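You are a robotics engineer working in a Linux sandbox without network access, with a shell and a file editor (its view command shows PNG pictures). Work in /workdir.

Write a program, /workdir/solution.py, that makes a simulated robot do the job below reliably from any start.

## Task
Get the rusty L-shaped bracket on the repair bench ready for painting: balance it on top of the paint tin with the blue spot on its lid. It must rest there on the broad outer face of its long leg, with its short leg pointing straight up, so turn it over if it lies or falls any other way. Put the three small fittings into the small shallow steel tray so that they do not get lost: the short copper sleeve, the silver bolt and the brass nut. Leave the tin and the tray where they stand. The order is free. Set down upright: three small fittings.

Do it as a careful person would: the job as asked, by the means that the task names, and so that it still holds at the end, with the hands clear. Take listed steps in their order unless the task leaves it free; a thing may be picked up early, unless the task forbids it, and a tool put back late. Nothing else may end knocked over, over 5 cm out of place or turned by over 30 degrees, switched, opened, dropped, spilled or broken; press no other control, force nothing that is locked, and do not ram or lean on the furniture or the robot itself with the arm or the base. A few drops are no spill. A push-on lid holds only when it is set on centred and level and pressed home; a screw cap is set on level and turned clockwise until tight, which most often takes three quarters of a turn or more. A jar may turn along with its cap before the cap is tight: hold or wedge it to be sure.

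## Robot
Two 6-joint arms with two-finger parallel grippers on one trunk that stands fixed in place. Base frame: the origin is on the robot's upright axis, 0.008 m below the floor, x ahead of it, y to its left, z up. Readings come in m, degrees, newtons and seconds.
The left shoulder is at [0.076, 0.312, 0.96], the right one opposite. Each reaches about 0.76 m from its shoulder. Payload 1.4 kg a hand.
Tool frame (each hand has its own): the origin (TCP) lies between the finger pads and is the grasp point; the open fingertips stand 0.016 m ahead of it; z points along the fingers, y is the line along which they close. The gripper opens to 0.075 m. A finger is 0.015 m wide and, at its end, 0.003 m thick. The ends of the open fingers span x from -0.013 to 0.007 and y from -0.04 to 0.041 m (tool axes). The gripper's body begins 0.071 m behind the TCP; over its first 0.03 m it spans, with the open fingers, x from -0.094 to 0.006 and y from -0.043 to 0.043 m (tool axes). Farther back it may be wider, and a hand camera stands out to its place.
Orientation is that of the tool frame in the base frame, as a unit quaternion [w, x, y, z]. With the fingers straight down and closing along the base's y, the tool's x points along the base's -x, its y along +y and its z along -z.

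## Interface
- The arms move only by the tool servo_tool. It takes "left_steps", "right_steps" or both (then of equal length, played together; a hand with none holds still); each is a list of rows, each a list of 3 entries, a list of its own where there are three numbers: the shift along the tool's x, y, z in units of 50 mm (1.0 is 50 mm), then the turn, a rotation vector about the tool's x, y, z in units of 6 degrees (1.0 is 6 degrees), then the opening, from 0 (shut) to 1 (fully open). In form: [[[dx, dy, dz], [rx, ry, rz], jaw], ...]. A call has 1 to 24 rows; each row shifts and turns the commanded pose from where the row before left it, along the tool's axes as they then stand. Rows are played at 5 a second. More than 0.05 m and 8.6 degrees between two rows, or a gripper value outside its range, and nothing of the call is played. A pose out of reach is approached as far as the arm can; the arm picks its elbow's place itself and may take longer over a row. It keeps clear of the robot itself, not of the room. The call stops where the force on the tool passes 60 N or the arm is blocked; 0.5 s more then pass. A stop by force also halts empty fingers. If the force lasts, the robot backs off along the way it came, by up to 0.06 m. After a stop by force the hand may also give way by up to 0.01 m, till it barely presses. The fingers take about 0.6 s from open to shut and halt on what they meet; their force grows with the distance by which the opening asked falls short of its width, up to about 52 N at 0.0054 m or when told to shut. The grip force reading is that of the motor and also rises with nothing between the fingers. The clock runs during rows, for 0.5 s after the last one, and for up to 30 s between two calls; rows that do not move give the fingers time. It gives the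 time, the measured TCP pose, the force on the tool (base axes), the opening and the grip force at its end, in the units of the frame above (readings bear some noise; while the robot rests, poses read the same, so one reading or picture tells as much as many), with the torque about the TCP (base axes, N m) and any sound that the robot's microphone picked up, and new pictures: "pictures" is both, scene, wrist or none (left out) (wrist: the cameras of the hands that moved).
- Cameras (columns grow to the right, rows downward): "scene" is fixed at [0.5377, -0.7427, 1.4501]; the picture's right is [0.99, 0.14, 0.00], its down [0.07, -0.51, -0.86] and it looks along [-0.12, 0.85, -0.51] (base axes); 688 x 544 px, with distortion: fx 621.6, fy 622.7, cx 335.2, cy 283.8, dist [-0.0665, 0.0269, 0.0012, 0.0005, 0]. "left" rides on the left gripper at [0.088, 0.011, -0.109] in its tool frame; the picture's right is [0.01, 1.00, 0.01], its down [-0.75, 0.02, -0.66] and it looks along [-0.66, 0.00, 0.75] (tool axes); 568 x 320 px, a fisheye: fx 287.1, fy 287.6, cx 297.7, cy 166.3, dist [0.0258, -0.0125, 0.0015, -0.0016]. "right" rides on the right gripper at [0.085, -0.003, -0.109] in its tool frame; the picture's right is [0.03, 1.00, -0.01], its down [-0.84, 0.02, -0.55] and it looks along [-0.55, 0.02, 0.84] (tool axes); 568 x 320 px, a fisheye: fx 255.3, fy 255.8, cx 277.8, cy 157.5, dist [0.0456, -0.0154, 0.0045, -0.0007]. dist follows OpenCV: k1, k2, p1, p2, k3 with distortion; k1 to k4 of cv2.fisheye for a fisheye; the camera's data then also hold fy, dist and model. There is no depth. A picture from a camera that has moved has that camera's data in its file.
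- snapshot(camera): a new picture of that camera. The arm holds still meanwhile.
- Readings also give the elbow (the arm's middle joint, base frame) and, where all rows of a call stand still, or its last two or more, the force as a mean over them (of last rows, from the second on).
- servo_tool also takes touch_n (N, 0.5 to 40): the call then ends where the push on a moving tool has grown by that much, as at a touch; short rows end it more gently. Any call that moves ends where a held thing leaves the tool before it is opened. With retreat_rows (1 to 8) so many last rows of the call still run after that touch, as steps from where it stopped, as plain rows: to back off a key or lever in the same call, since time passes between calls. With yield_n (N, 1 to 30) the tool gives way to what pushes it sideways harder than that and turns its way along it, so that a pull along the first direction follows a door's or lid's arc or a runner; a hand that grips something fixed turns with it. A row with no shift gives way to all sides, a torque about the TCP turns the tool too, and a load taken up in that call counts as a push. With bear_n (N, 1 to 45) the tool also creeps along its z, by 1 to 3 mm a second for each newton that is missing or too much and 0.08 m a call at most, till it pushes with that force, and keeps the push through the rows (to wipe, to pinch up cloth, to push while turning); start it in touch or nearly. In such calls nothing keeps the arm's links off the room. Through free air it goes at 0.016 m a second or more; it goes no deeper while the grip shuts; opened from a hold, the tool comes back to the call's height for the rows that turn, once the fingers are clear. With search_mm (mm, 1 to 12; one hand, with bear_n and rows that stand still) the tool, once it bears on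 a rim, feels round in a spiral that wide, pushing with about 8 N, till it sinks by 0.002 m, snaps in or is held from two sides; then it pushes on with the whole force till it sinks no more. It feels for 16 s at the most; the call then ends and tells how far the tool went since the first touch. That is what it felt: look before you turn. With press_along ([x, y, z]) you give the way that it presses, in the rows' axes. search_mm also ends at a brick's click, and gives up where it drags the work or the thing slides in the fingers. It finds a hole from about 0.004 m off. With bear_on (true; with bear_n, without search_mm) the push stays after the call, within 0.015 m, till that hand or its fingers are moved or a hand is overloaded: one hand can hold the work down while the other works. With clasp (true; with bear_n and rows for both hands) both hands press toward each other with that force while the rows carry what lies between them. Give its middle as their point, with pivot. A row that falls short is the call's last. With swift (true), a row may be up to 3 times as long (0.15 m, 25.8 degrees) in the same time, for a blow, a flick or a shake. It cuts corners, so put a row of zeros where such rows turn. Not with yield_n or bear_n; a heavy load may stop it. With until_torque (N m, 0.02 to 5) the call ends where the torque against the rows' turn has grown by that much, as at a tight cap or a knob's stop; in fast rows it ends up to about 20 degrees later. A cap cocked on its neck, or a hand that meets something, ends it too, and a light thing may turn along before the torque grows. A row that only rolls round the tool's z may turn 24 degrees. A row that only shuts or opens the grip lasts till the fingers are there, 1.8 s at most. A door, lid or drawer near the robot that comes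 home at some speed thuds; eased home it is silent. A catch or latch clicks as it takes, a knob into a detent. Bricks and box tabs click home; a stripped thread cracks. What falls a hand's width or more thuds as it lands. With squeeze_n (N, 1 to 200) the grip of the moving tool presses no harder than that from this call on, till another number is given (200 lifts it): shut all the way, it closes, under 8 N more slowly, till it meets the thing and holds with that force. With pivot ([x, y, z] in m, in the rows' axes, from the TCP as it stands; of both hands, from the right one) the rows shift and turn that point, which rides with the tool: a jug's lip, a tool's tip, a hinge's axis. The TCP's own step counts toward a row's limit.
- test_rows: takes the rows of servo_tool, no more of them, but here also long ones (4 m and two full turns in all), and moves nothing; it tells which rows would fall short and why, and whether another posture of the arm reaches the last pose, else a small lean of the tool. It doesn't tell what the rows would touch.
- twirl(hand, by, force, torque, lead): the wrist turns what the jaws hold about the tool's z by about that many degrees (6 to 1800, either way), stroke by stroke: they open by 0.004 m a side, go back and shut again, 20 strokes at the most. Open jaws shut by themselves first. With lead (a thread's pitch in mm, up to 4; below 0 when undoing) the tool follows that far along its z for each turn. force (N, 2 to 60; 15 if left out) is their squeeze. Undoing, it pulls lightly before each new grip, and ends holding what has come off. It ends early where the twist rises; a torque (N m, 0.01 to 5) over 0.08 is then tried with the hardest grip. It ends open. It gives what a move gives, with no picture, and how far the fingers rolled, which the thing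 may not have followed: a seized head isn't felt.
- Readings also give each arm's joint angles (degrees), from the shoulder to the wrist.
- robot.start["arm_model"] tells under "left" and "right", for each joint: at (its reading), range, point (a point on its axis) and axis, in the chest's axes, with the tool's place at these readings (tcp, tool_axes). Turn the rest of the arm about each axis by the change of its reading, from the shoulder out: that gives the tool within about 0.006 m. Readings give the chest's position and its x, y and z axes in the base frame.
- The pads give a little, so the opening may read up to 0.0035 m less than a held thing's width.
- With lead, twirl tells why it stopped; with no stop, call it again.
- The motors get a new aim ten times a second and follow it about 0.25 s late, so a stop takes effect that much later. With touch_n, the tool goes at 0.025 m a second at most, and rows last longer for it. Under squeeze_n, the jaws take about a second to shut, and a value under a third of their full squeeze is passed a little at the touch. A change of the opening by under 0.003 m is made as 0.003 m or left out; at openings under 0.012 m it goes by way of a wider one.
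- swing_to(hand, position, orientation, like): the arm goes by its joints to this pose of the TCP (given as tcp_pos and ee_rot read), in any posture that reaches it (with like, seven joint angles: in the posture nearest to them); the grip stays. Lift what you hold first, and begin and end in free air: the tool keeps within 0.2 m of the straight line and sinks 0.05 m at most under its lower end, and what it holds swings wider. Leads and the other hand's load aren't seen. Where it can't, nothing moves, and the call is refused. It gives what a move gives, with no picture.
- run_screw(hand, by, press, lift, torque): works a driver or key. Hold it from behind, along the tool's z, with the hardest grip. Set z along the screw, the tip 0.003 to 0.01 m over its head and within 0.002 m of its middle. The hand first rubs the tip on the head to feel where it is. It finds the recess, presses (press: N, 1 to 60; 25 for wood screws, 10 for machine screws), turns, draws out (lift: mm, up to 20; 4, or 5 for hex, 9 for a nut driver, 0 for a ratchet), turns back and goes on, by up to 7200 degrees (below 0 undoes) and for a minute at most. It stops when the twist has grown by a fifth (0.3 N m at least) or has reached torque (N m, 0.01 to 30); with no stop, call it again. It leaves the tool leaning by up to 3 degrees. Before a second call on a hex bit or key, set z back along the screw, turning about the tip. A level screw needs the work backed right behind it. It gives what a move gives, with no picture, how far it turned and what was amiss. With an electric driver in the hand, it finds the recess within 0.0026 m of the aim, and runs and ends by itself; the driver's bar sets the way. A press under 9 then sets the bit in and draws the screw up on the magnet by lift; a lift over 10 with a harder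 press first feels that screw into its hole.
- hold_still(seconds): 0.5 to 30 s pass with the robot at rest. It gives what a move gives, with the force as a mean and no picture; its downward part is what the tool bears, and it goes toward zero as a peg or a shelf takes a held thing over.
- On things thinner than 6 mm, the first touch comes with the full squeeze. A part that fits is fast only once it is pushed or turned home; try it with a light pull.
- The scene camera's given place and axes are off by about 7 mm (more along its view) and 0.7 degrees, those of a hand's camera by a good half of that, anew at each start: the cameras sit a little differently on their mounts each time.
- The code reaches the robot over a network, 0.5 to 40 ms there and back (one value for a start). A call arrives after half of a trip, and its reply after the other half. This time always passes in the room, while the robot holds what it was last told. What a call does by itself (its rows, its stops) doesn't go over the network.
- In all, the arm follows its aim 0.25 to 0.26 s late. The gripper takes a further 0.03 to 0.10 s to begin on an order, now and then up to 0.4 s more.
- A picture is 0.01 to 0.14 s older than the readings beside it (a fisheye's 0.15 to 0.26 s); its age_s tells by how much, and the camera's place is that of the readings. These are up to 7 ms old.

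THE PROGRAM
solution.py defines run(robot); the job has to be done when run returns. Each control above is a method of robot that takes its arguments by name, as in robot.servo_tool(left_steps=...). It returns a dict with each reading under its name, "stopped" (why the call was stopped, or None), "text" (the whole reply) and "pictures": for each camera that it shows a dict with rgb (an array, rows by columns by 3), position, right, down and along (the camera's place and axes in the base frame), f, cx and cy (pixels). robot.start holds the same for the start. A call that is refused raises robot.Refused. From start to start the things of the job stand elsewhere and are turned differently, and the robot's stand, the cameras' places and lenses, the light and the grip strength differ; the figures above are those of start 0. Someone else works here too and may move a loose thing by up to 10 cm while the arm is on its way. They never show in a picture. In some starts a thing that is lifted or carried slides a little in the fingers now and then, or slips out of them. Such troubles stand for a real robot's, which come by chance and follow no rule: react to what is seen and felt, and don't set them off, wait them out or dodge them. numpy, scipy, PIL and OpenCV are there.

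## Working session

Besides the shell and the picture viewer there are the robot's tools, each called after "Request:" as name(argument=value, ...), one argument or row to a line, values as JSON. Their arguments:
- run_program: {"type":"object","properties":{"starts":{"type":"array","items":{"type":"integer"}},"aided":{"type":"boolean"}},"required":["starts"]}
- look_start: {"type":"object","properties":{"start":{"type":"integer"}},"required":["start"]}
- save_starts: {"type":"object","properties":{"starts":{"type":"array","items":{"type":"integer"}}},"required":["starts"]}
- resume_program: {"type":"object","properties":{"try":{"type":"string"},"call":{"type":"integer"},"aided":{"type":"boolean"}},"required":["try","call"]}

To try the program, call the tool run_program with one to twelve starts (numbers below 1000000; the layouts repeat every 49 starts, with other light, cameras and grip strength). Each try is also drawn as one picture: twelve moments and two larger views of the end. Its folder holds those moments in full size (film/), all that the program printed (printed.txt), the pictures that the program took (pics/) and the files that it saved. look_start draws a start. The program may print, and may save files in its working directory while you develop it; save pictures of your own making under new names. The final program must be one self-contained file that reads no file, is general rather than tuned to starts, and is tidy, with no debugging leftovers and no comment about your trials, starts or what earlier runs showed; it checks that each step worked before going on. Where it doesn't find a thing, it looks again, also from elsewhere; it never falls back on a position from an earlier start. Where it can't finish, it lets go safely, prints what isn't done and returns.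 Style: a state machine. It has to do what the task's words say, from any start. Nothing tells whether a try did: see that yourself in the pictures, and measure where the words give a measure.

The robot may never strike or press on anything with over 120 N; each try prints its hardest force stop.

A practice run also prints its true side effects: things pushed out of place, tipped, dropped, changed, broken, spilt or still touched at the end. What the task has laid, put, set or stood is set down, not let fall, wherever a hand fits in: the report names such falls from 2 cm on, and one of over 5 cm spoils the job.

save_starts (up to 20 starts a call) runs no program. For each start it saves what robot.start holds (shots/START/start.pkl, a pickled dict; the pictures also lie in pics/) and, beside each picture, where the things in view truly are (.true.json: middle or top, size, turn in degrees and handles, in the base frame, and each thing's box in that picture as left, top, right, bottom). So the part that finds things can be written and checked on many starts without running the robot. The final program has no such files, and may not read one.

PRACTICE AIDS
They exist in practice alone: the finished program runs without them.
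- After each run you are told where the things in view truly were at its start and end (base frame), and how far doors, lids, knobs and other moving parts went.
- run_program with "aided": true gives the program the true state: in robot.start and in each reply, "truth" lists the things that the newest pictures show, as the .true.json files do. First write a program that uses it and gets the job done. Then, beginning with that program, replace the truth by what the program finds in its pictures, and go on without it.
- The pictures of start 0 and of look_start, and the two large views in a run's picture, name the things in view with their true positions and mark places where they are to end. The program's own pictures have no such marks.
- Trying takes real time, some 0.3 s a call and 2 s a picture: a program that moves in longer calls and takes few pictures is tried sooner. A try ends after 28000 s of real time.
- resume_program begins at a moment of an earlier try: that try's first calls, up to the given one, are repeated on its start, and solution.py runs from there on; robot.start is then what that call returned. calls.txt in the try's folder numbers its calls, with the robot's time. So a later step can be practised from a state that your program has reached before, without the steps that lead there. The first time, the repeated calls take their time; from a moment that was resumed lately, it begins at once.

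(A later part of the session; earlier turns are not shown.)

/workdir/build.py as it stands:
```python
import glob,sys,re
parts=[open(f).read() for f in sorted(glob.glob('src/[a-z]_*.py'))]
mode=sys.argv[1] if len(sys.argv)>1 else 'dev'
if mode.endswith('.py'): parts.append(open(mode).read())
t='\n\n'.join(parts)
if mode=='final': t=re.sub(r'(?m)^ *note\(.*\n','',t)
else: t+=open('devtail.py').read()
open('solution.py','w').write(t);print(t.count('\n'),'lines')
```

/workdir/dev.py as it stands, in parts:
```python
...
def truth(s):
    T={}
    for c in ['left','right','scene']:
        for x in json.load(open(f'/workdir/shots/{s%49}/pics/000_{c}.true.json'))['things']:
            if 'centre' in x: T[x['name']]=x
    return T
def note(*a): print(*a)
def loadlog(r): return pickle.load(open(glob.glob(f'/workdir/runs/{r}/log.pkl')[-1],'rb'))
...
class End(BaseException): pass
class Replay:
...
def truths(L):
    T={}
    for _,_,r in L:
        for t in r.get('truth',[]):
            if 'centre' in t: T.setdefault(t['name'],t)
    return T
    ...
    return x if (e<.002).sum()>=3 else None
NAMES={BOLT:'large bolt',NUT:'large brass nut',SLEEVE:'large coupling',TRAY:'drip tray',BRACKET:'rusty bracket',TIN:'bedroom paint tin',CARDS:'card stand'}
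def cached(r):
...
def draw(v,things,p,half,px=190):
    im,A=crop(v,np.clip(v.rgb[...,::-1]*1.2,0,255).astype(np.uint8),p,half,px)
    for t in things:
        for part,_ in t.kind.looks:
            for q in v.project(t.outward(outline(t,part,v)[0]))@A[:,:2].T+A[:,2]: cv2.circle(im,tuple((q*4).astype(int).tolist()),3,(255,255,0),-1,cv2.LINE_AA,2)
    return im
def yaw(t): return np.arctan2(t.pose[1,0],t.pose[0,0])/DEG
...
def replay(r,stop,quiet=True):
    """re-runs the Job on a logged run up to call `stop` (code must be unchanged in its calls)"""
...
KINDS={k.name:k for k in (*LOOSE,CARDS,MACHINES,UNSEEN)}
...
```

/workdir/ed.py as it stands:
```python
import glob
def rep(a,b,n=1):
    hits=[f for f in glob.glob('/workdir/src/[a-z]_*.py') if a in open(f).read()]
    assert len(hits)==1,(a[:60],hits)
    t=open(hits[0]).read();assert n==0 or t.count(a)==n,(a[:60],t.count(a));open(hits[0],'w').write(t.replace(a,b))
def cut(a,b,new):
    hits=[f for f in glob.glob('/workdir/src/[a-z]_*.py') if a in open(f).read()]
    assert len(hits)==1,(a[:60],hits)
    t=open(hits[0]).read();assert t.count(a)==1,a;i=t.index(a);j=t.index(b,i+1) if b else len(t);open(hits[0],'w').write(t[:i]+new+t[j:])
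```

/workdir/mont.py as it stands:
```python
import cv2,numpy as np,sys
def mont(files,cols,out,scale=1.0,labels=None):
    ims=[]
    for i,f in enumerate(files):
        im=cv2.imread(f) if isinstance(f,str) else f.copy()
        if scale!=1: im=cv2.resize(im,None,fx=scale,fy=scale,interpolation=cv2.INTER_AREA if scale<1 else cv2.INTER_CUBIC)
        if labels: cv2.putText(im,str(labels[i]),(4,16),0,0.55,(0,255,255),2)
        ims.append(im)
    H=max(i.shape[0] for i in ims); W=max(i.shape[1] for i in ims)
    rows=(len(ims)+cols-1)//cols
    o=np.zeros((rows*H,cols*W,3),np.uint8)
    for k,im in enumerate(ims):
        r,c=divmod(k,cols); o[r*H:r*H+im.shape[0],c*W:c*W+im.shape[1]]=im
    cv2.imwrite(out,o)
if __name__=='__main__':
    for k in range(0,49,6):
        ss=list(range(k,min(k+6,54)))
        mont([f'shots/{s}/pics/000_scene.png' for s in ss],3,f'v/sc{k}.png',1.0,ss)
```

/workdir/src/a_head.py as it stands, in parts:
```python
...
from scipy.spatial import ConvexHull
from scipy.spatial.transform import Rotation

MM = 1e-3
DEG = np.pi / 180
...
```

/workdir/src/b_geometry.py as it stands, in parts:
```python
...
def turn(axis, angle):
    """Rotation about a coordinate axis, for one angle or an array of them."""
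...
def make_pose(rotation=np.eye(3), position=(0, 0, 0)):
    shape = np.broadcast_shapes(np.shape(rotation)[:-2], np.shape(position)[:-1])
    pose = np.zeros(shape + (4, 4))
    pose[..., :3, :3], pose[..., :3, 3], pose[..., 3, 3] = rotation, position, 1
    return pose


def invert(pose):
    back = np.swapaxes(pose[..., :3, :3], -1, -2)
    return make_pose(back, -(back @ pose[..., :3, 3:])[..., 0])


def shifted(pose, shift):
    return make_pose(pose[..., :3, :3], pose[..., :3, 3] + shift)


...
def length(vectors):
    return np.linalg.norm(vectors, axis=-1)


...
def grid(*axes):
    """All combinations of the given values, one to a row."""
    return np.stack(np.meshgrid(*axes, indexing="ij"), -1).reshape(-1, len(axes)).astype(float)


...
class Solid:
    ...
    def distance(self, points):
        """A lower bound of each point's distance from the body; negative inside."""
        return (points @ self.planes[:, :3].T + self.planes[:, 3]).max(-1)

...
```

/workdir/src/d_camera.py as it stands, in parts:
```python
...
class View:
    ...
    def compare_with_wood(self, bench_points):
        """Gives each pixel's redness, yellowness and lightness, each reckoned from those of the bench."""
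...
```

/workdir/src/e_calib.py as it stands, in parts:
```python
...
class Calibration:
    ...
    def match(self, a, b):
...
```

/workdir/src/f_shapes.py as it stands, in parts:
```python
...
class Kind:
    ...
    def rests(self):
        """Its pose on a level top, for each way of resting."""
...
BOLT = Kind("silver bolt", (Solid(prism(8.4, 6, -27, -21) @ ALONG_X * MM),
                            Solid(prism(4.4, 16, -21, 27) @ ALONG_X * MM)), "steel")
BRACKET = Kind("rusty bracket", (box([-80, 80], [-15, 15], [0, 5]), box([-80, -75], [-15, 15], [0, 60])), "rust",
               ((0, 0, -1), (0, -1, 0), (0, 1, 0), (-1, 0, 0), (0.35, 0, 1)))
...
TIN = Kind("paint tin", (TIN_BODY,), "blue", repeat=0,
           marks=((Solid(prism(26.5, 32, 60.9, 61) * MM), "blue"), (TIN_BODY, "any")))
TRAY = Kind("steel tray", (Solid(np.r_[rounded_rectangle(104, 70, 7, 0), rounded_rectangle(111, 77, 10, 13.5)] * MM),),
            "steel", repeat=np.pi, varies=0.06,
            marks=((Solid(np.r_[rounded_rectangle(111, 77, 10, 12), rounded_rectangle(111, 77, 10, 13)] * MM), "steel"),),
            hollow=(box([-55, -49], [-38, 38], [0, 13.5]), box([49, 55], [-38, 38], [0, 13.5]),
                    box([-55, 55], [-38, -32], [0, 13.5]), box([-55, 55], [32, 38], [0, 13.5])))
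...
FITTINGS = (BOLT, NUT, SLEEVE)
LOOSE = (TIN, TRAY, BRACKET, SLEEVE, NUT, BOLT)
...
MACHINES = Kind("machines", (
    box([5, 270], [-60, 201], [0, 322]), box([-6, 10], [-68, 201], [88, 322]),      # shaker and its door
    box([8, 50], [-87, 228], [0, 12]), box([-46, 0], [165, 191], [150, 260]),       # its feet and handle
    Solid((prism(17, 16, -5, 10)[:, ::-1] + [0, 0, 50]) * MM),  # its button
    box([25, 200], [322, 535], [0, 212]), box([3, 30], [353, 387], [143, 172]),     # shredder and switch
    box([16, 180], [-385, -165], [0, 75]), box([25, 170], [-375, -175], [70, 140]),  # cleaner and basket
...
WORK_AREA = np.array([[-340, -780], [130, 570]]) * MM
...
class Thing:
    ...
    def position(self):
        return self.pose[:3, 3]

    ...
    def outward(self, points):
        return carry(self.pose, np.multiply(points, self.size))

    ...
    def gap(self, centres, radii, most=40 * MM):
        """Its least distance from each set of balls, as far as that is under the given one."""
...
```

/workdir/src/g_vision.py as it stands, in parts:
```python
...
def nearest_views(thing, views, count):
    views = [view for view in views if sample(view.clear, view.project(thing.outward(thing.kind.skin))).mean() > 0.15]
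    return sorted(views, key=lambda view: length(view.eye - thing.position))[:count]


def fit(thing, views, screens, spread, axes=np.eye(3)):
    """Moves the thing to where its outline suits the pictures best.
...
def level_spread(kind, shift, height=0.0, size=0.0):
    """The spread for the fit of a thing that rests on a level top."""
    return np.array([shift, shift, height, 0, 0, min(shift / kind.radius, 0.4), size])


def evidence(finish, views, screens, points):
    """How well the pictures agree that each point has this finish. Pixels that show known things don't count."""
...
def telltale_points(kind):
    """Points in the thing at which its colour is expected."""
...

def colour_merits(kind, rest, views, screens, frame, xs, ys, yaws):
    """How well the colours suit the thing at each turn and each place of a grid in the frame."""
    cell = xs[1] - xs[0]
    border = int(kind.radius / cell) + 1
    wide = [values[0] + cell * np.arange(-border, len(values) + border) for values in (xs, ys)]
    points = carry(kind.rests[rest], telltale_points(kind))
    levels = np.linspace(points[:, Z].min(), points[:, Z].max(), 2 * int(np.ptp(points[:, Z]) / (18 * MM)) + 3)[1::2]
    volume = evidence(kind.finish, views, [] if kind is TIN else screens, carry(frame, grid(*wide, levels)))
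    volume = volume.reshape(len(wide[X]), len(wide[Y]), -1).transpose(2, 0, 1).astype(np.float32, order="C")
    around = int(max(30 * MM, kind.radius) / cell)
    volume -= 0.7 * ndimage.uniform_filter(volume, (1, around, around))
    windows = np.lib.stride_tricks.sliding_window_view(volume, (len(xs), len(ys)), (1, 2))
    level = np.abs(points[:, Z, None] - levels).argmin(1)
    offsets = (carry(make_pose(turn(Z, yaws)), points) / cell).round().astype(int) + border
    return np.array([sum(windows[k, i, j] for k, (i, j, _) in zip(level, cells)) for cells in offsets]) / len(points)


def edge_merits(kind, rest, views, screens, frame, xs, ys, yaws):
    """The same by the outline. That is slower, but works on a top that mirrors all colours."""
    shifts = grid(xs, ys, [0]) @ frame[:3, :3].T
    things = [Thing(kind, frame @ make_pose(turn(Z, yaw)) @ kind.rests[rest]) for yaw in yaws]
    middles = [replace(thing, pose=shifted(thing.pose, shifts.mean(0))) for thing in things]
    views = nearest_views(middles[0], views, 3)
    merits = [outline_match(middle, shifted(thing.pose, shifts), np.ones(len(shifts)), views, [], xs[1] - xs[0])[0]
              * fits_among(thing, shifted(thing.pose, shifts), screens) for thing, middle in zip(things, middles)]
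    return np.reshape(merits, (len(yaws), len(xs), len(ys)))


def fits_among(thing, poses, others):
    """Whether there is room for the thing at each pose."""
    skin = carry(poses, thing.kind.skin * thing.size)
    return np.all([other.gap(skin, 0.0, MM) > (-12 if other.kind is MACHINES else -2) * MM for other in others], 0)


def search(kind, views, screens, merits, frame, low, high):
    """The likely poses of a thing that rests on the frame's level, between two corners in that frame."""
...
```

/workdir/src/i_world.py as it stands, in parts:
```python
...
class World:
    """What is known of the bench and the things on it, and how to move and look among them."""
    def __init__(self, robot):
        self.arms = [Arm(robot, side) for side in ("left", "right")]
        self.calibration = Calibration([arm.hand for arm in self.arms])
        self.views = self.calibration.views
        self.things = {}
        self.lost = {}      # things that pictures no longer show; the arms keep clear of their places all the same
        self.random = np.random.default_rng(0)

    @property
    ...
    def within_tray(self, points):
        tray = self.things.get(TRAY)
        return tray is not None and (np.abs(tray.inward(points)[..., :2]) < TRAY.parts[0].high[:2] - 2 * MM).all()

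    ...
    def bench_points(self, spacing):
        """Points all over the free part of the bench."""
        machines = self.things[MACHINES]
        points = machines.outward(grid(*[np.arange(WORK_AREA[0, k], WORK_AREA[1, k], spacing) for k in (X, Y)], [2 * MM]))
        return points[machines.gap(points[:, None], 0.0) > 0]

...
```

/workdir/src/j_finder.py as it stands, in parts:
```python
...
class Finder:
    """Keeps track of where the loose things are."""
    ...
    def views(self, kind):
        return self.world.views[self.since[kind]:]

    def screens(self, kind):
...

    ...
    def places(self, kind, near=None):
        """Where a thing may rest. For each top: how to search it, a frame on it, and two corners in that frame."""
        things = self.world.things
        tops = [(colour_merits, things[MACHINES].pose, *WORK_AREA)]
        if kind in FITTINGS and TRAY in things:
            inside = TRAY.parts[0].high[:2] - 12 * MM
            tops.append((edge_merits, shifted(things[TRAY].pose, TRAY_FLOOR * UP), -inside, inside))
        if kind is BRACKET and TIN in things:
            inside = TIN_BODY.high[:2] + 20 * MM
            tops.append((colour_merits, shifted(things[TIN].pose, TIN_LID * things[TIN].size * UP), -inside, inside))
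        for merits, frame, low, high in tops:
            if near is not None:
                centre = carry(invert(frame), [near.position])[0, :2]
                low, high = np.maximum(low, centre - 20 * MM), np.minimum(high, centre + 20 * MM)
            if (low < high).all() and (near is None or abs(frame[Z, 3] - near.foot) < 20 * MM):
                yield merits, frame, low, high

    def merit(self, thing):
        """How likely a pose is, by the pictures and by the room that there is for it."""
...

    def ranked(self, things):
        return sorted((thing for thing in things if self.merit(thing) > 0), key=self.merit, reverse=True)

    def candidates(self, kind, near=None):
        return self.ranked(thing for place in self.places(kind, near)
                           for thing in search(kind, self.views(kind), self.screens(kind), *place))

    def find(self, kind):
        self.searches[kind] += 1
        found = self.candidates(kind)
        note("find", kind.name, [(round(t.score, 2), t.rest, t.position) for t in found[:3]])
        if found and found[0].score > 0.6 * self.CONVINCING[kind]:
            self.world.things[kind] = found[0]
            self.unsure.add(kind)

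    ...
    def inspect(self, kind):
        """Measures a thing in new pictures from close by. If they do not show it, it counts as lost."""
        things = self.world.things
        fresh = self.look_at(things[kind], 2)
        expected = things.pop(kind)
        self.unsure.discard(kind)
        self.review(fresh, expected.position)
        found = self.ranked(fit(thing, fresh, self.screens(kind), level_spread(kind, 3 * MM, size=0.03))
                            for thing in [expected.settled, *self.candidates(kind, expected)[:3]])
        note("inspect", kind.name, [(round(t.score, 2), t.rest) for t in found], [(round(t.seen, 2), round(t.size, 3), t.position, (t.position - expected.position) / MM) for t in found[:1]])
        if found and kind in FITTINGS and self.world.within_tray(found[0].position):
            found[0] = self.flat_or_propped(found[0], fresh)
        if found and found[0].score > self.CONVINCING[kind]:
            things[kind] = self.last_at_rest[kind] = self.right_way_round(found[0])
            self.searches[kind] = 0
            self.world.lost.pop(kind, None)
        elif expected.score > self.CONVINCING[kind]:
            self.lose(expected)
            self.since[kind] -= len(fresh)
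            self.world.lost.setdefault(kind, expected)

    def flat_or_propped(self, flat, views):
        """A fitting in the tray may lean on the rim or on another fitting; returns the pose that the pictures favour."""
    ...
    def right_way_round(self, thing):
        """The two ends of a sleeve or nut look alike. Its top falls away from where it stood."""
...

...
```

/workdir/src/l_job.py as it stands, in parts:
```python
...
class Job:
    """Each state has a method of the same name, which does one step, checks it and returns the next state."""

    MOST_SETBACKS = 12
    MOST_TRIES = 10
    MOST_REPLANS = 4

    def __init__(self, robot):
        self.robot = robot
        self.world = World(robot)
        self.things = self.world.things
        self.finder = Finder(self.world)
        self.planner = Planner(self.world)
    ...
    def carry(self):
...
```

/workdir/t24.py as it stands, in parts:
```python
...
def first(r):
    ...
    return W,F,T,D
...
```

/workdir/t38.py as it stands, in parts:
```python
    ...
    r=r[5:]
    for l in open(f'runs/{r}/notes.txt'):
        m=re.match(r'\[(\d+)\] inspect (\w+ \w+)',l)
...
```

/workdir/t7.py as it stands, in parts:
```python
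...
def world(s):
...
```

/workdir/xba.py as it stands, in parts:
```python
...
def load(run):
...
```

View /workdir/v/a.png

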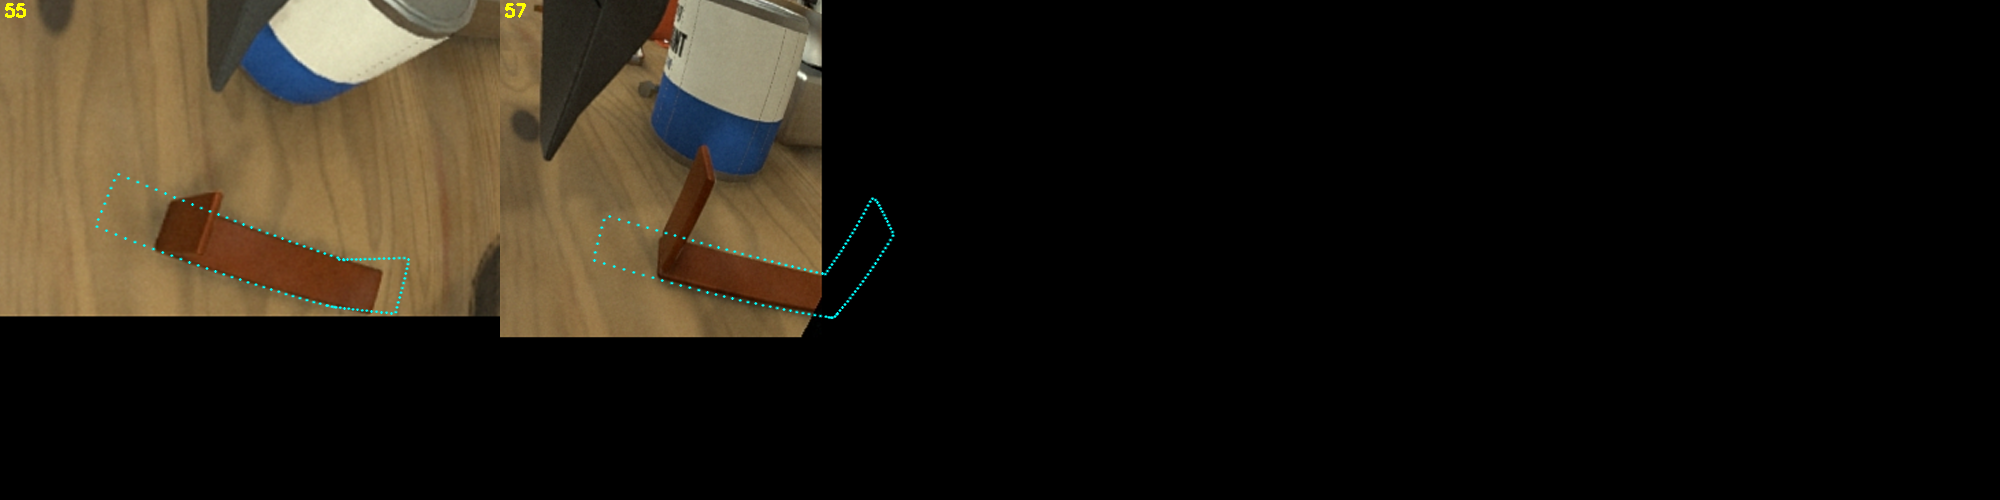

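```bash
cd /workdir; head -30 runs/024_start30/notes.txt | cut -c1-200 | grep -v '\] [A-Z]*$'; cat > t39.py <<'E'
from dev import *
import dev
r=sys.argv[1];J=replay(r,int(sys.argv[2]));W=J.world;F=J.finder
pickle.dump((W.views,{k.name:(t.pose,t.size) for k,t in W.things.items()},W.height),open('v/sv.pkl','wb'))
W.things.pop(BRACKET,None)
for k in FITTINGS: W.things.pop(k,None)
C=F.candidates(BRACKET)
for t in C[:8]: print(round(t.score,2),t.rest,t.position,round(yaw(t)))
T=truth(int(r.split('start')[1]))['rusty bracket'];print(T['centre'],T['yaw'])
t=Thing(BRACKET,make_pose(turn(Z,T['yaw']*DEG),T['centre'][:2]+[W.height]))
t=fit(t,W.views,F.screens(BRACKET),level_spread(BRACKET,.005));print(t.score,t.position,yaw(t),F.merit(t),[(o.kind.name,o.gap(t.outward(BRACKET.skin)[None],0.)) for o in F.screens(BRACKET)])
V=nearest_views(t,W.views,6);mont([draw(v,[t],t.position,.13,330) for v in V],3,'v/a.png',1,['']*6)
E
python t39.py 024_start30 44
```

```text
[26] machines 7 [(15.0, -3, -22)]
[26] machines 7 [(14.7, -3, 0)]
[44] machines 8 [(18.7, -3, -18)]
[44] machines 8 [(18.3, -2, 0)]
[44] find paint tin [(0.78, 0, array([ 0.586, -0.233,  0.947])), (0.14, 0, array([ 0.588, -0.254,  0.947])), (0.09, 0, array([0.461, 0.563, 0.947]))]
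[44] find steel tray [(0.73, 0, array([0.589, 0.011, 0.886])), (0.37, 0, array([0.598, 0.033, 0.886])), (0.36, 0, array([ 0.579, -0.013,  0.886]))]
[44] find rusty bracket [(0.4, 3, array([ 0.483, -0.346,  0.966])), (0.36, 0, array([ 0.558, -0.368,  0.886])), (0.22, 0, array([ 0.411, -0.333,  0.886]))]
[44] find copper sleeve [(0.86, 0, array([0.431, 0.15 , 0.898])), (0.86, 0, array([0.431, 0.15 , 0.898])), (0.47, 1, array([0.431, 0.15 , 0.898]))]
[44] find brass nut [(0.79, 0, array([0.531, 0.231, 0.891])), (0.79, 0, array([0.531, 0.231, 0.891])), (0.79, 0, array([0.531, 0.231, 0.891]))]
[44] find silver bolt [(0.6, 0, array([ 0.588, -0.133,  0.893])), (0.6, 0, array([ 0.588, -0.133,  0.893])), (0.5, 0, array([ 0.587, -0.133,  0.893]))]
[48] inspect paint tin [(0.74, 0), (0.72, 0)] [(0.82, 0.994, array([ 0.586, -0.232,  0.948]), array([-0.647,  0.43 ,  0.   ]))]
[53] inspect steel tray [(0.82, 0), (0.82, 0)] [(1.0, 1.035, array([0.59 , 0.012, 0.887]), array([0.238, 0.55 , 0.   ]))]
[57] confirm paint tin 0.62 0.74 0.93 [ 0.503 -0.597  0.   ]
[57] inspect rusty bracket [(0.48, 0), (0.39, 0), (0.37, 3), (0.36, 3)] [(1.0, 0.98, array([ 0.525, -0.366,  0.888]), array([ 40.755, -19.939, -80.   ]))]
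[62] inspect copper sleeve [(0.8, 0), (0.8, 0), (0.8, 0), (0.79, 0)] [(1.0, 0.954, array([0.431, 0.15 , 0.901]), array([0.056, 0.271, 0.   ]))]
[66] confirm copper sleeve 0.67 0.8 0.28 [ 0.058 -1.174  0.   ]
[66] inspect brass nut [(0.8, 0), (0.8, 0), (0.78, 0), (0.78, 0)] [(1.0, 1.055, array([0.531, 0.232, 0.894]), array([0.467, 0.236, 0.   ]))]
[72] confirm paint tin 0.72 0.74 0.88 [0.888 0.023 0.   ]
[72] confirm steel tray 0.9 0.82 0.53 [ 0.619 -0.294  0.   ]
[72] inspect silver bolt [(0.62, 0), (0.62, 0), (0.62, 0), (0.47, 0)] [(1.0, 0.986, array([ 0.588, -0.133,  0.896]), array([0.411, 0.007, 0.   ]))]
0.4 3 [ 0.483 -0.346  0.966] 154
0.36 0 [ 0.558 -0.368  0.886] -15
0.22 0 [ 0.411 -0.333  0.886] 169
0.21 3 [ 0.536 -0.371  0.966] -25
0.19 3 [ 0.487 -0.347  0.966] -20
0.17 4 [ 0.412 -0.333  0.918] 170
0.13 2 [ 0.624 -0.343  0.901] 59
0.12 0 [ 0.458 -0.279  0.886] 115
[0.558, -0.378, 0.921] -25.0
0.8246401432298889 [ 0.554 -0.38   0.886] -25.82326587995793 0.8246401432298889 [('machines', array([0.04])), ('paint tin', array([0.04])), ('steel tray', array([0.04]))]
```

View /workdir/v/a.png

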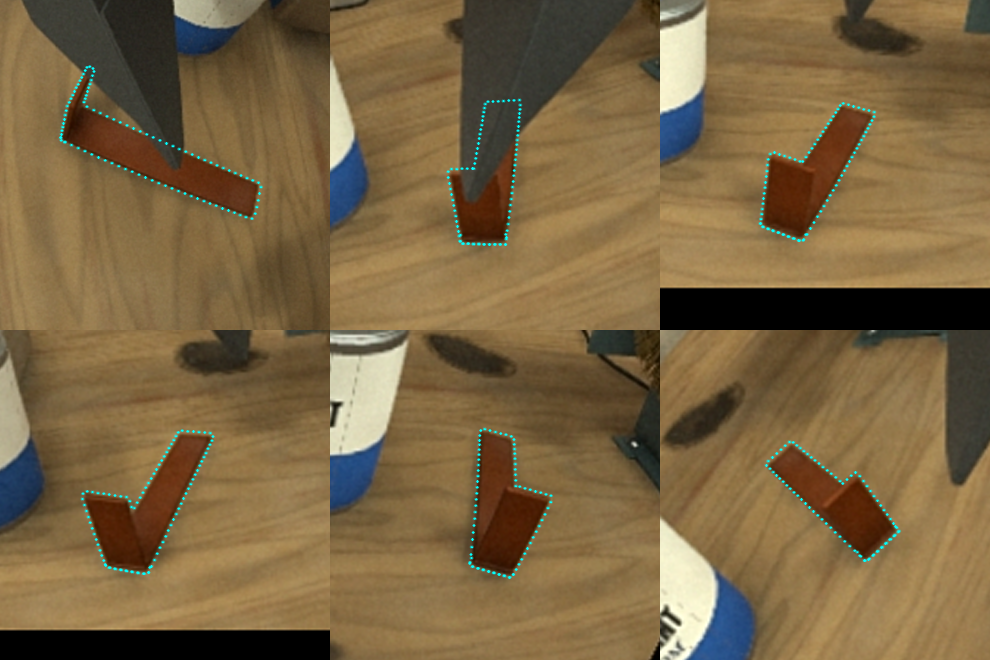

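```bash
cd /workdir; cat > t40.py <<'E'
from dev import *
V,T,h=pickle.load(open('v/sv.pkl','rb'));T={KINDS[n]:Thing(KINDS[n],*p) for n,p in T.items()}
S=[T[k] for k in(MACHINES,TIN,TRAY)];M=T[MACHINES];k=BRACKET;cell=k.radius/25
xs,ys=(np.arange(WORK_AREA[0,i],WORK_AREA[1,i]+1.5*cell,cell) for i in(0,1));yaws=np.arange(0,2*np.pi,2*cell/k.radius)
m=colour_merits(k,0,V,S,M.pose,xs,ys,yaws)
for a in range(0,len(yaws),2):
    i,j=np.unravel_index(m[a].argmax(),m[a].shape);print(round(yaws[a]/DEG),round(m[a].max(),2),M.outward([[xs[i],ys[j],0]])[0][:2],end=';')
pts=carry(k.rests[0],telltale_points(k));print(np.sort(pts[:,0]).round(3))
ims=[]
for z in(.008,.025,.042,.055):
    e=evidence('rust',V,S,carry(M.pose,grid(xs,ys[:170],[z]))).reshape(len(xs),-1);ims.append(cv2.cvtColor((e*255).astype(np.uint8),8))
mont(ims,2,'v/a.png',3,['']*4)
E
python t40.py
```

```text
0 0.42 [ 0.566 -0.353];9 0.43 [ 0.566 -0.341];18 0.42 [ 0.562 -0.328];28 0.42 [ 0.558 -0.32 ];37 0.41 [ 0.555 -0.308];46 0.4 [ 0.547 -0.304];55 0.41 [ 0.539 -0.295];64 0.39 [ 0.531 -0.291];73 0.41 [ 0.515 -0.283];83 0.41 [ 0.507 -0.278];92 0.41 [ 0.495 -0.278];101 0.4 [ 0.483 -0.269];110 0.4 [ 0.471 -0.273];119 0.4 [ 0.458 -0.281];128 0.39 [ 0.442 -0.285];138 0.4 [ 0.434 -0.292];147 0.39 [ 0.425 -0.304];156 0.42 [ 0.417 -0.312];165 0.42 [ 0.409 -0.324];174 0.41 [ 0.408 -0.336];183 0.42 [ 0.408 -0.352];193 0.42 [ 0.412 -0.365];202 0.41 [ 0.415 -0.377];211 0.39 [ 0.423 -0.389];220 0.38 [ 0.431 -0.402];229 0.38 [ 0.438 -0.414];238 0.37 [ 0.446 -0.422];248 0.36 [ 0.458 -0.431];257 0.37 [ 0.475 -0.423];266 0.38 [ 0.487 -0.423];275 0.39 [ 0.499 -0.428];284 0.38 [ 0.511 -0.424];293 0.38 [ 0.519 -0.42 ];303 0.37 [ 0.531 -0.416];312 0.38 [ 0.54  -0.409];321 0.4 [ 0.548 -0.397];330 0.44 [ 0.552 -0.389];339 0.46 [ 0.557 -0.377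];348 0.44 [ 0.561 -0.365];358 0.41 [ 0.566 -0.357];[-0.08  -0.08  -0.08  -0.08  -0.08  -0.08  -0.08  -0.08  -0.08  -0.08  -0.08  -0.079 -0.079 -0.079 -0.079 -0.079 -0.079 -0.078 -0.078 -0.078 -0.078 -0.078 -0.077 -0.077
 -0.077 -0.077 -0.077 -0.077 -0.076 -0.076 -0.076 -0.076 -0.076 -0.076 -0.076 -0.075 -0.075 -0.075 -0.056 -0.045 -0.025 -0.025  0.03   0.031  0.031  0.05   0.056  0.072
  0.073  0.077  0.08   0.08   0.08   0.08   0.08   0.08   0.08   0.08   0.08   0.08 ]
```

View /workdir/v/a.png

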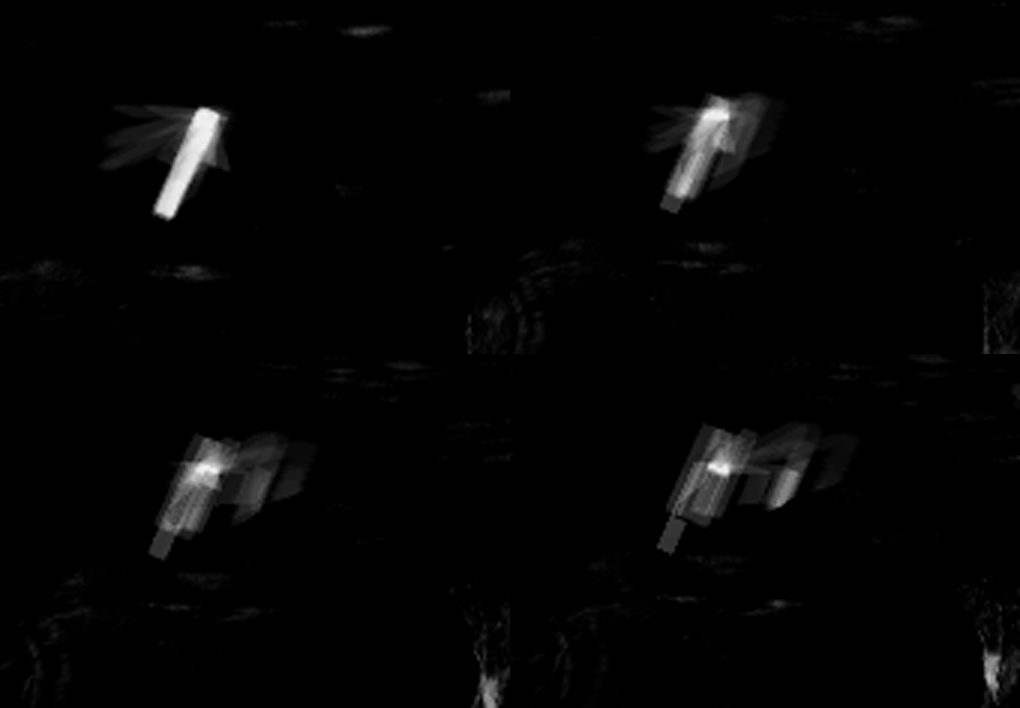

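```bash
cd /workdir; cat > te.py <<'E'
from ed import *
cut('''    random = np.random.default_rng(0)
    return np.concatenate([(random.choice(part.corners''','''def colour_merits''','''    parts = [part for part, finish in kind.looks if finish == kind.finish]
    volumes = np.array([np.prod(part.high - part.low) for part in parts])
    points = np.concatenate([part.low + qmc.Halton(3, scramble=False).random(int(count)) * (part.high - part.low)
                             for part, count in zip(parts, 80 * volumes / volumes.sum())])
    return points[np.any([part.distance(points) <= 0 for part in parts], 0)]


''')
rep('''from scipy.spatial.transform import Rotation
''','''from scipy.spatial.transform import Rotation
from scipy.stats import qmc
''')
rep('''                centre = carry(invert(frame), [near.position])[0, :2]
                low, high = np.maximum(low, centre - 20 * MM), np.minimum(high, centre + 20 * MM)''','''                centre, reach = carry(invert(frame), [near.position])[0, :2], 12 * MM + 0.6 * kind.radius
                low, high = np.maximum(low, centre - reach), np.minimum(high, centre + reach)''')
rep('''              * fits_among(thing, shifted(thing.pose, shifts), screens) for thing, middle in zip(things, middles)]''','''              * fits_among(replace(thing, size=0.85), shifted(thing.pose, shifts), screens)
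              for thing, middle in zip(things, middles)]''')
E
cat > t41.py <<'E'
"""survey regression: t41.py PART(0/1) globs; caches the survey state"""
from dev import *
import dev,re
R=sorted(sum((glob.glob('runs/'+a) for a in sys.argv[2:]),[]))[int(sys.argv[1])::2]
for r in R:
    r=r[5:];f=f'v/sv_{r}.pkl'
    if not os.path.exists(f):
        c=[int(re.match(r'\[(\d+)',l)[1]) for l in open(f'runs/{r}/notes.txt') if 'find paint' in l]
        if not c: continue
        old=Finder.find
        def stop(*a): raise End()
        Finder.find=stop;W=replay(r,c[0]).world;Finder.find=old
        if MACHINES not in W.things or len(W.views)<17: print(r,'no replay',len(W.views));continue
        for v in W.views: v.tints=None
        pickle.dump((W.views,W.things[MACHINES].pose,W.height),open(f,'wb'))
    V,M,h=pickle.load(open(f,'rb'));W=World(Replay(r));W.views.extend(V);W.calibration.height=h;W.things[MACHINES]=Thing(MACHINES,M)
    for v in V: v.compare_with_wood(W.bench_points(.015))
    F=Finder(W);dev.note=lambda *a:None;T=truths(loadlog(r));o=[];t0=time.time()
    for k in LOOSE:
        F.find(k);t=W.things.get(k);tt=T[NAMES[k]]
        if t is None: o.append(k.name[-4:]+' NONE');continue
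        e=length(t.position[:2]-tt['centre'][:2])/MM;rp=k.repeat/DEG;dy=(yaw(t)-tt['yaw']+rp/2)%rp-rp/2 if k in(BOLT,BRACKET,TRAY) else 0
        o.append('%s %.2f'%(k.name[-4:],t.score)+(' BAD %.0f %.0f r%d'%(e,dy,t.rest) if e>16 or abs(dy)>8 or t.rest else ''))
    print(r,' | '.join(o),'%.0fs'%(time.time()-t0),flush=True)
E
python te.py; (timeout 570 python t41.py 0 '02[24]*' > v/o1.txt 2>&1 &  timeout 570 python t41.py 1 '02[24]*' > v/o2.txt 2>&1; wait); cat v/o1.txt v/o2.txt
```

```text
022_start10  tin 0.80 | tray 0.84 | cket 0.87 | eeve 0.88 |  nut 0.79 | bolt 0.73 BAD 17 0 r0 36s
022_start12  tin 0.83 | tray 0.84 | cket 0.85 | eeve 0.86 |  nut 0.74 | bolt 0.62 37s
022_start14  tin 0.74 | tray 0.71 | cket 0.83 | eeve 0.79 |  nut 0.77 | bolt 0.60 38s
022_start18  tin 0.79 | tray 0.84 | cket 0.84 | eeve 0.73 |  nut 0.73 | bolt 0.68 40s
024_start14  tin 0.71 | tray 0.76 | cket 0.83 | eeve 0.69 |  nut 0.74 | bolt 0.64 39s
024_start24  tin 0.86 | tray 0.80 | cket 0.86 | eeve 0.89 |  nut 0.78 | bolt 0.71 41s
024_start26  tin 0.78 | tray 0.76 | cket 0.88 | eeve 0.91 |  nut 0.78 | bolt 0.65 42s
022_start11  tin 0.78 | tray 0.66 | cket 0.83 | eeve 0.82 |  nut 0.81 | bolt 0.70 38s
022_start13  tin 0.79 | tray 0.80 | cket 0.87 | eeve 0.89 |  nut 0.78 | bolt 0.67 36s
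022_start15  tin 0.82 | tray 0.81 | cket 0.86 | eeve 0.86 |  nut 0.79 | bolt 0.67 40s
022_start4  tin 0.82 | tray 0.73 | cket 0.90 | eeve 0.77 |  nut 0.79 | bolt 0.59 37s
024_start23  tin 0.78 | tray 0.72 BAD 17 -0 r0 | cket 0.89 | eeve 0.87 |  nut 0.83 | bolt 0.61 39s
024_start25  tin 0.75 | tray 0.81 | cket 0.87 | eeve 0.88 |  nut 0.81 | bolt 0.71 43s
024_start29  tin 0.86 | tray 0.82 | cket 0.77 | eeve 0.85 |  nut 0.74 | bolt 0.74 39s
```

```bash
cd /workdir; cat > te.py <<'E'
from ed import *
cut('''        found = self.ranked(fit(thing, fresh''','''            self.searches[kind] = 0''','''        fits = [fit(thing, fresh, self.screens(kind), level_spread(kind, 3 * MM, size=0.03))
                for thing in [expected.settled, *self.candidates(kind, expected)[:3]]]
        merits = [self.merit(thing) * (1.1 if thing is fits[0] else 1) for thing in fits]
        found = fits[np.argmax(merits)]
        if kind in FITTINGS and self.world.within_tray(found.position):
            found = self.flat_or_propped(found, fresh)
        note("inspect", kind.name, [(round(t.score, 2), t.rest) for t in fits], [(round(t.seen, 2), round(t.size, 3), t.position, (t.position - expected.position) / MM, round(t.tilt / DEG)) for t in [found]])
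        if max(merits) > 0 and found.score > self.CONVINCING[kind]:
            things[kind] = self.last_at_rest[kind] = self.right_way_round(found)
''')
cut('''    def ranked(self, things):''','''    def find(self, kind):''','''    def candidates(self, kind, near=None):
        """The poses in which the thing may rest, the likeliest first."""
        found = [thing for place in self.places(kind, near)
                 for thing in search(kind, self.views(kind), self.screens(kind), *place)]
        return sorted((thing for thing in found if self.merit(thing) > 0), key=self.merit, reverse=True)

''')
rep("MOST_SETBACKS = 12","MOST_SETBACKS = 25")
rep("MOST_TRIES = 10","MOST_TRIES = 14")
E
python te.py; (timeout 570 python t41.py 0 '024*0' '021*' > v/o1.txt 2>&1 &  timeout 570 python t41.py 1 '024*0' '021*' > v/o2.txt 2>&1; wait); cat v/o1.txt v/o2.txt
```

```text
Traceback (most recent call last):
  File "/workdir/t41.py", line 12, in <module>
    Finder.find=stop;W=replay(r,c[0]).world;Finder.find=old
                       ~~~~~~^^^^^^^^
  File "/workdir/dev.py", line 109, in replay
    try: J.run()
         ~~~~~^^
  File "/workdir/src/l_job.py", line 50, in run
    state = getattr(self, state.name.lower())()
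  File "/workdir/src/l_job.py", line 72, in survey
    self.finder.look_for(TIN)
    ~~~~~~~~~~~~~~~~~~~~^^^^^
  File "/workdir/src/j_finder.py", line 73, in look_for
    return self.look_over(world.bench_points(0.06), self.views(kind), [[arm] for arm in world.arms for _ in range(4)])
           ~~~~~~~~~~~~~~^^^^^^^^^^^^^^^^^^^^^^^^^^^^^^^^^^^^^^^^^^^^^^^^^^^^^^^^^^^^^^^^^^^^^^^^^^^^^^^^^^^^^^^^^^^^^
  File "/workdir/src/j_finder.py", line 61, in look_over
    world.look(points, earlier + world.views[first:], arms)
    ~~~~~~~~~~^^^^^^^^^^^^^^^^^^^^^^^^^^^^^^^^^^^^^^^^^^^^^
  File "/workdir/src/i_world.py", line 181, in look
    return self.photograph(arm)
           ~~~~~~~~~~~~~~~^^^^^
  File "/workdir/src/i_world.py", line 106, in photograph
    view = arm.picture()
  File "/workdir/src/h_motion.py", line 197, in picture
    return View(self.hand, self.reply)
  File "/workdir/src/d_camera.py", line 115, in __init__
    self.rgb = np.ascontiguousarray(reply["pictures"][hand.side]["rgb"], np.uint8)
                                    ~~~~~~~~~~~~~~~~~^^^^^^^^^^^
KeyError: 'left'
Traceback (most recent call last):
  File "/workdir/t41.py", line 12, in <module>
    Finder.find=stop;W=replay(r,c[0]).world;Finder.find=old
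                       ~~~~~~^^^^^^^^
  File "/workdir/dev.py", line 109, in replay
    try: J.run()
         ~~~~~^^
  File "/workdir/src/l_job.py", line 50, in run
    state = getattr(self, state.name.lower())()
  File "/workdir/src/l_job.py", line 72, in survey
    self.finder.look_for(TIN)
    ~~~~~~~~~~~~~~~~~~~~^^^^^
  File "/workdir/src/j_finder.py", line 73, in look_for
    return self.look_over(world.bench_points(0.06), self.views(kind), [[arm] for arm in world.arms for _ in range(4)])
           ~~~~~~~~~~~~~~^^^^^^^^^^^^^^^^^^^^^^^^^^^^^^^^^^^^^^^^^^^^^^^^^^^^^^^^^^^^^^^^^^^^^^^^^^^^^^^^^^^^^^^^^^^^^
  File "/workdir/src/j_finder.py", line 61, in look_over
    world.look(points, earlier + world.views[first:], arms)
    ~~~~~~~~~~^^^^^^^^^^^^^^^^^^^^^^^^^^^^^^^^^^^^^^^^^^^^^
  File "/workdir/src/i_world.py", line 181, in look
    return self.photograph(arm)
           ~~~~~~~~~~~~~~~^^^^^
  File "/workdir/src/i_world.py", line 106, in photograph
    view = arm.picture()
  File "/workdir/src/h_motion.py", line 197, in picture
    return View(self.hand, self.reply)
  File "/workdir/src/d_camera.py", line 115, in __init__
    self.rgb = np.ascontiguousarray(reply["pictures"][hand.side]["rgb"], np.uint8)
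                                    ~~~~~~~~~~~~~~~~~^^^^^^^^^^^
KeyError: 'left'
```

```bash
cd /workdir; (timeout 570 python t41.py 0 '024*0' > v/o1.txt 2>&1 &  timeout 570 python t41.py 1 '024*0' > v/o2.txt 2>&1; wait); cat v/o1.txt v/o2.txt; python t38.py bolt 021_start17 024_start14 024_start40 2>/dev/null; python build.py dev; cp -r src bak/src_025
```

```text
024_start30  tin 0.78 | tray 0.73 | cket 0.86 | eeve 0.87 |  nut 0.79 | bolt 0.60 37s
024_start40  tin 0.79 | tray 0.80 | cket 0.85 | eeve 0.76 |  nut 0.76 | bolt 0.71 33s
021 17 123 bolt 0.35 [2. 6. 1.] dyaw 179 tilt 0 t4 [] 4.6s
024 14 212 bolt 0.42 [0. 1. 1.] dyaw 4 tilt 0 t4 [] 5.6s
024 14 288 bolt 0.45 [-5.  8.  1.] dyaw 0 tilt 0 t4 [] 5.1s
024 40 243 bolt 0.55 [ 1. -0. -1.] dyaw -1 tilt 11 t14 [] 5.3s
024 40 344 bolt 0.48 [ 0.  2. -0.] dyaw 3 tilt 11 t14 [] 5.1s
2297 lines
```

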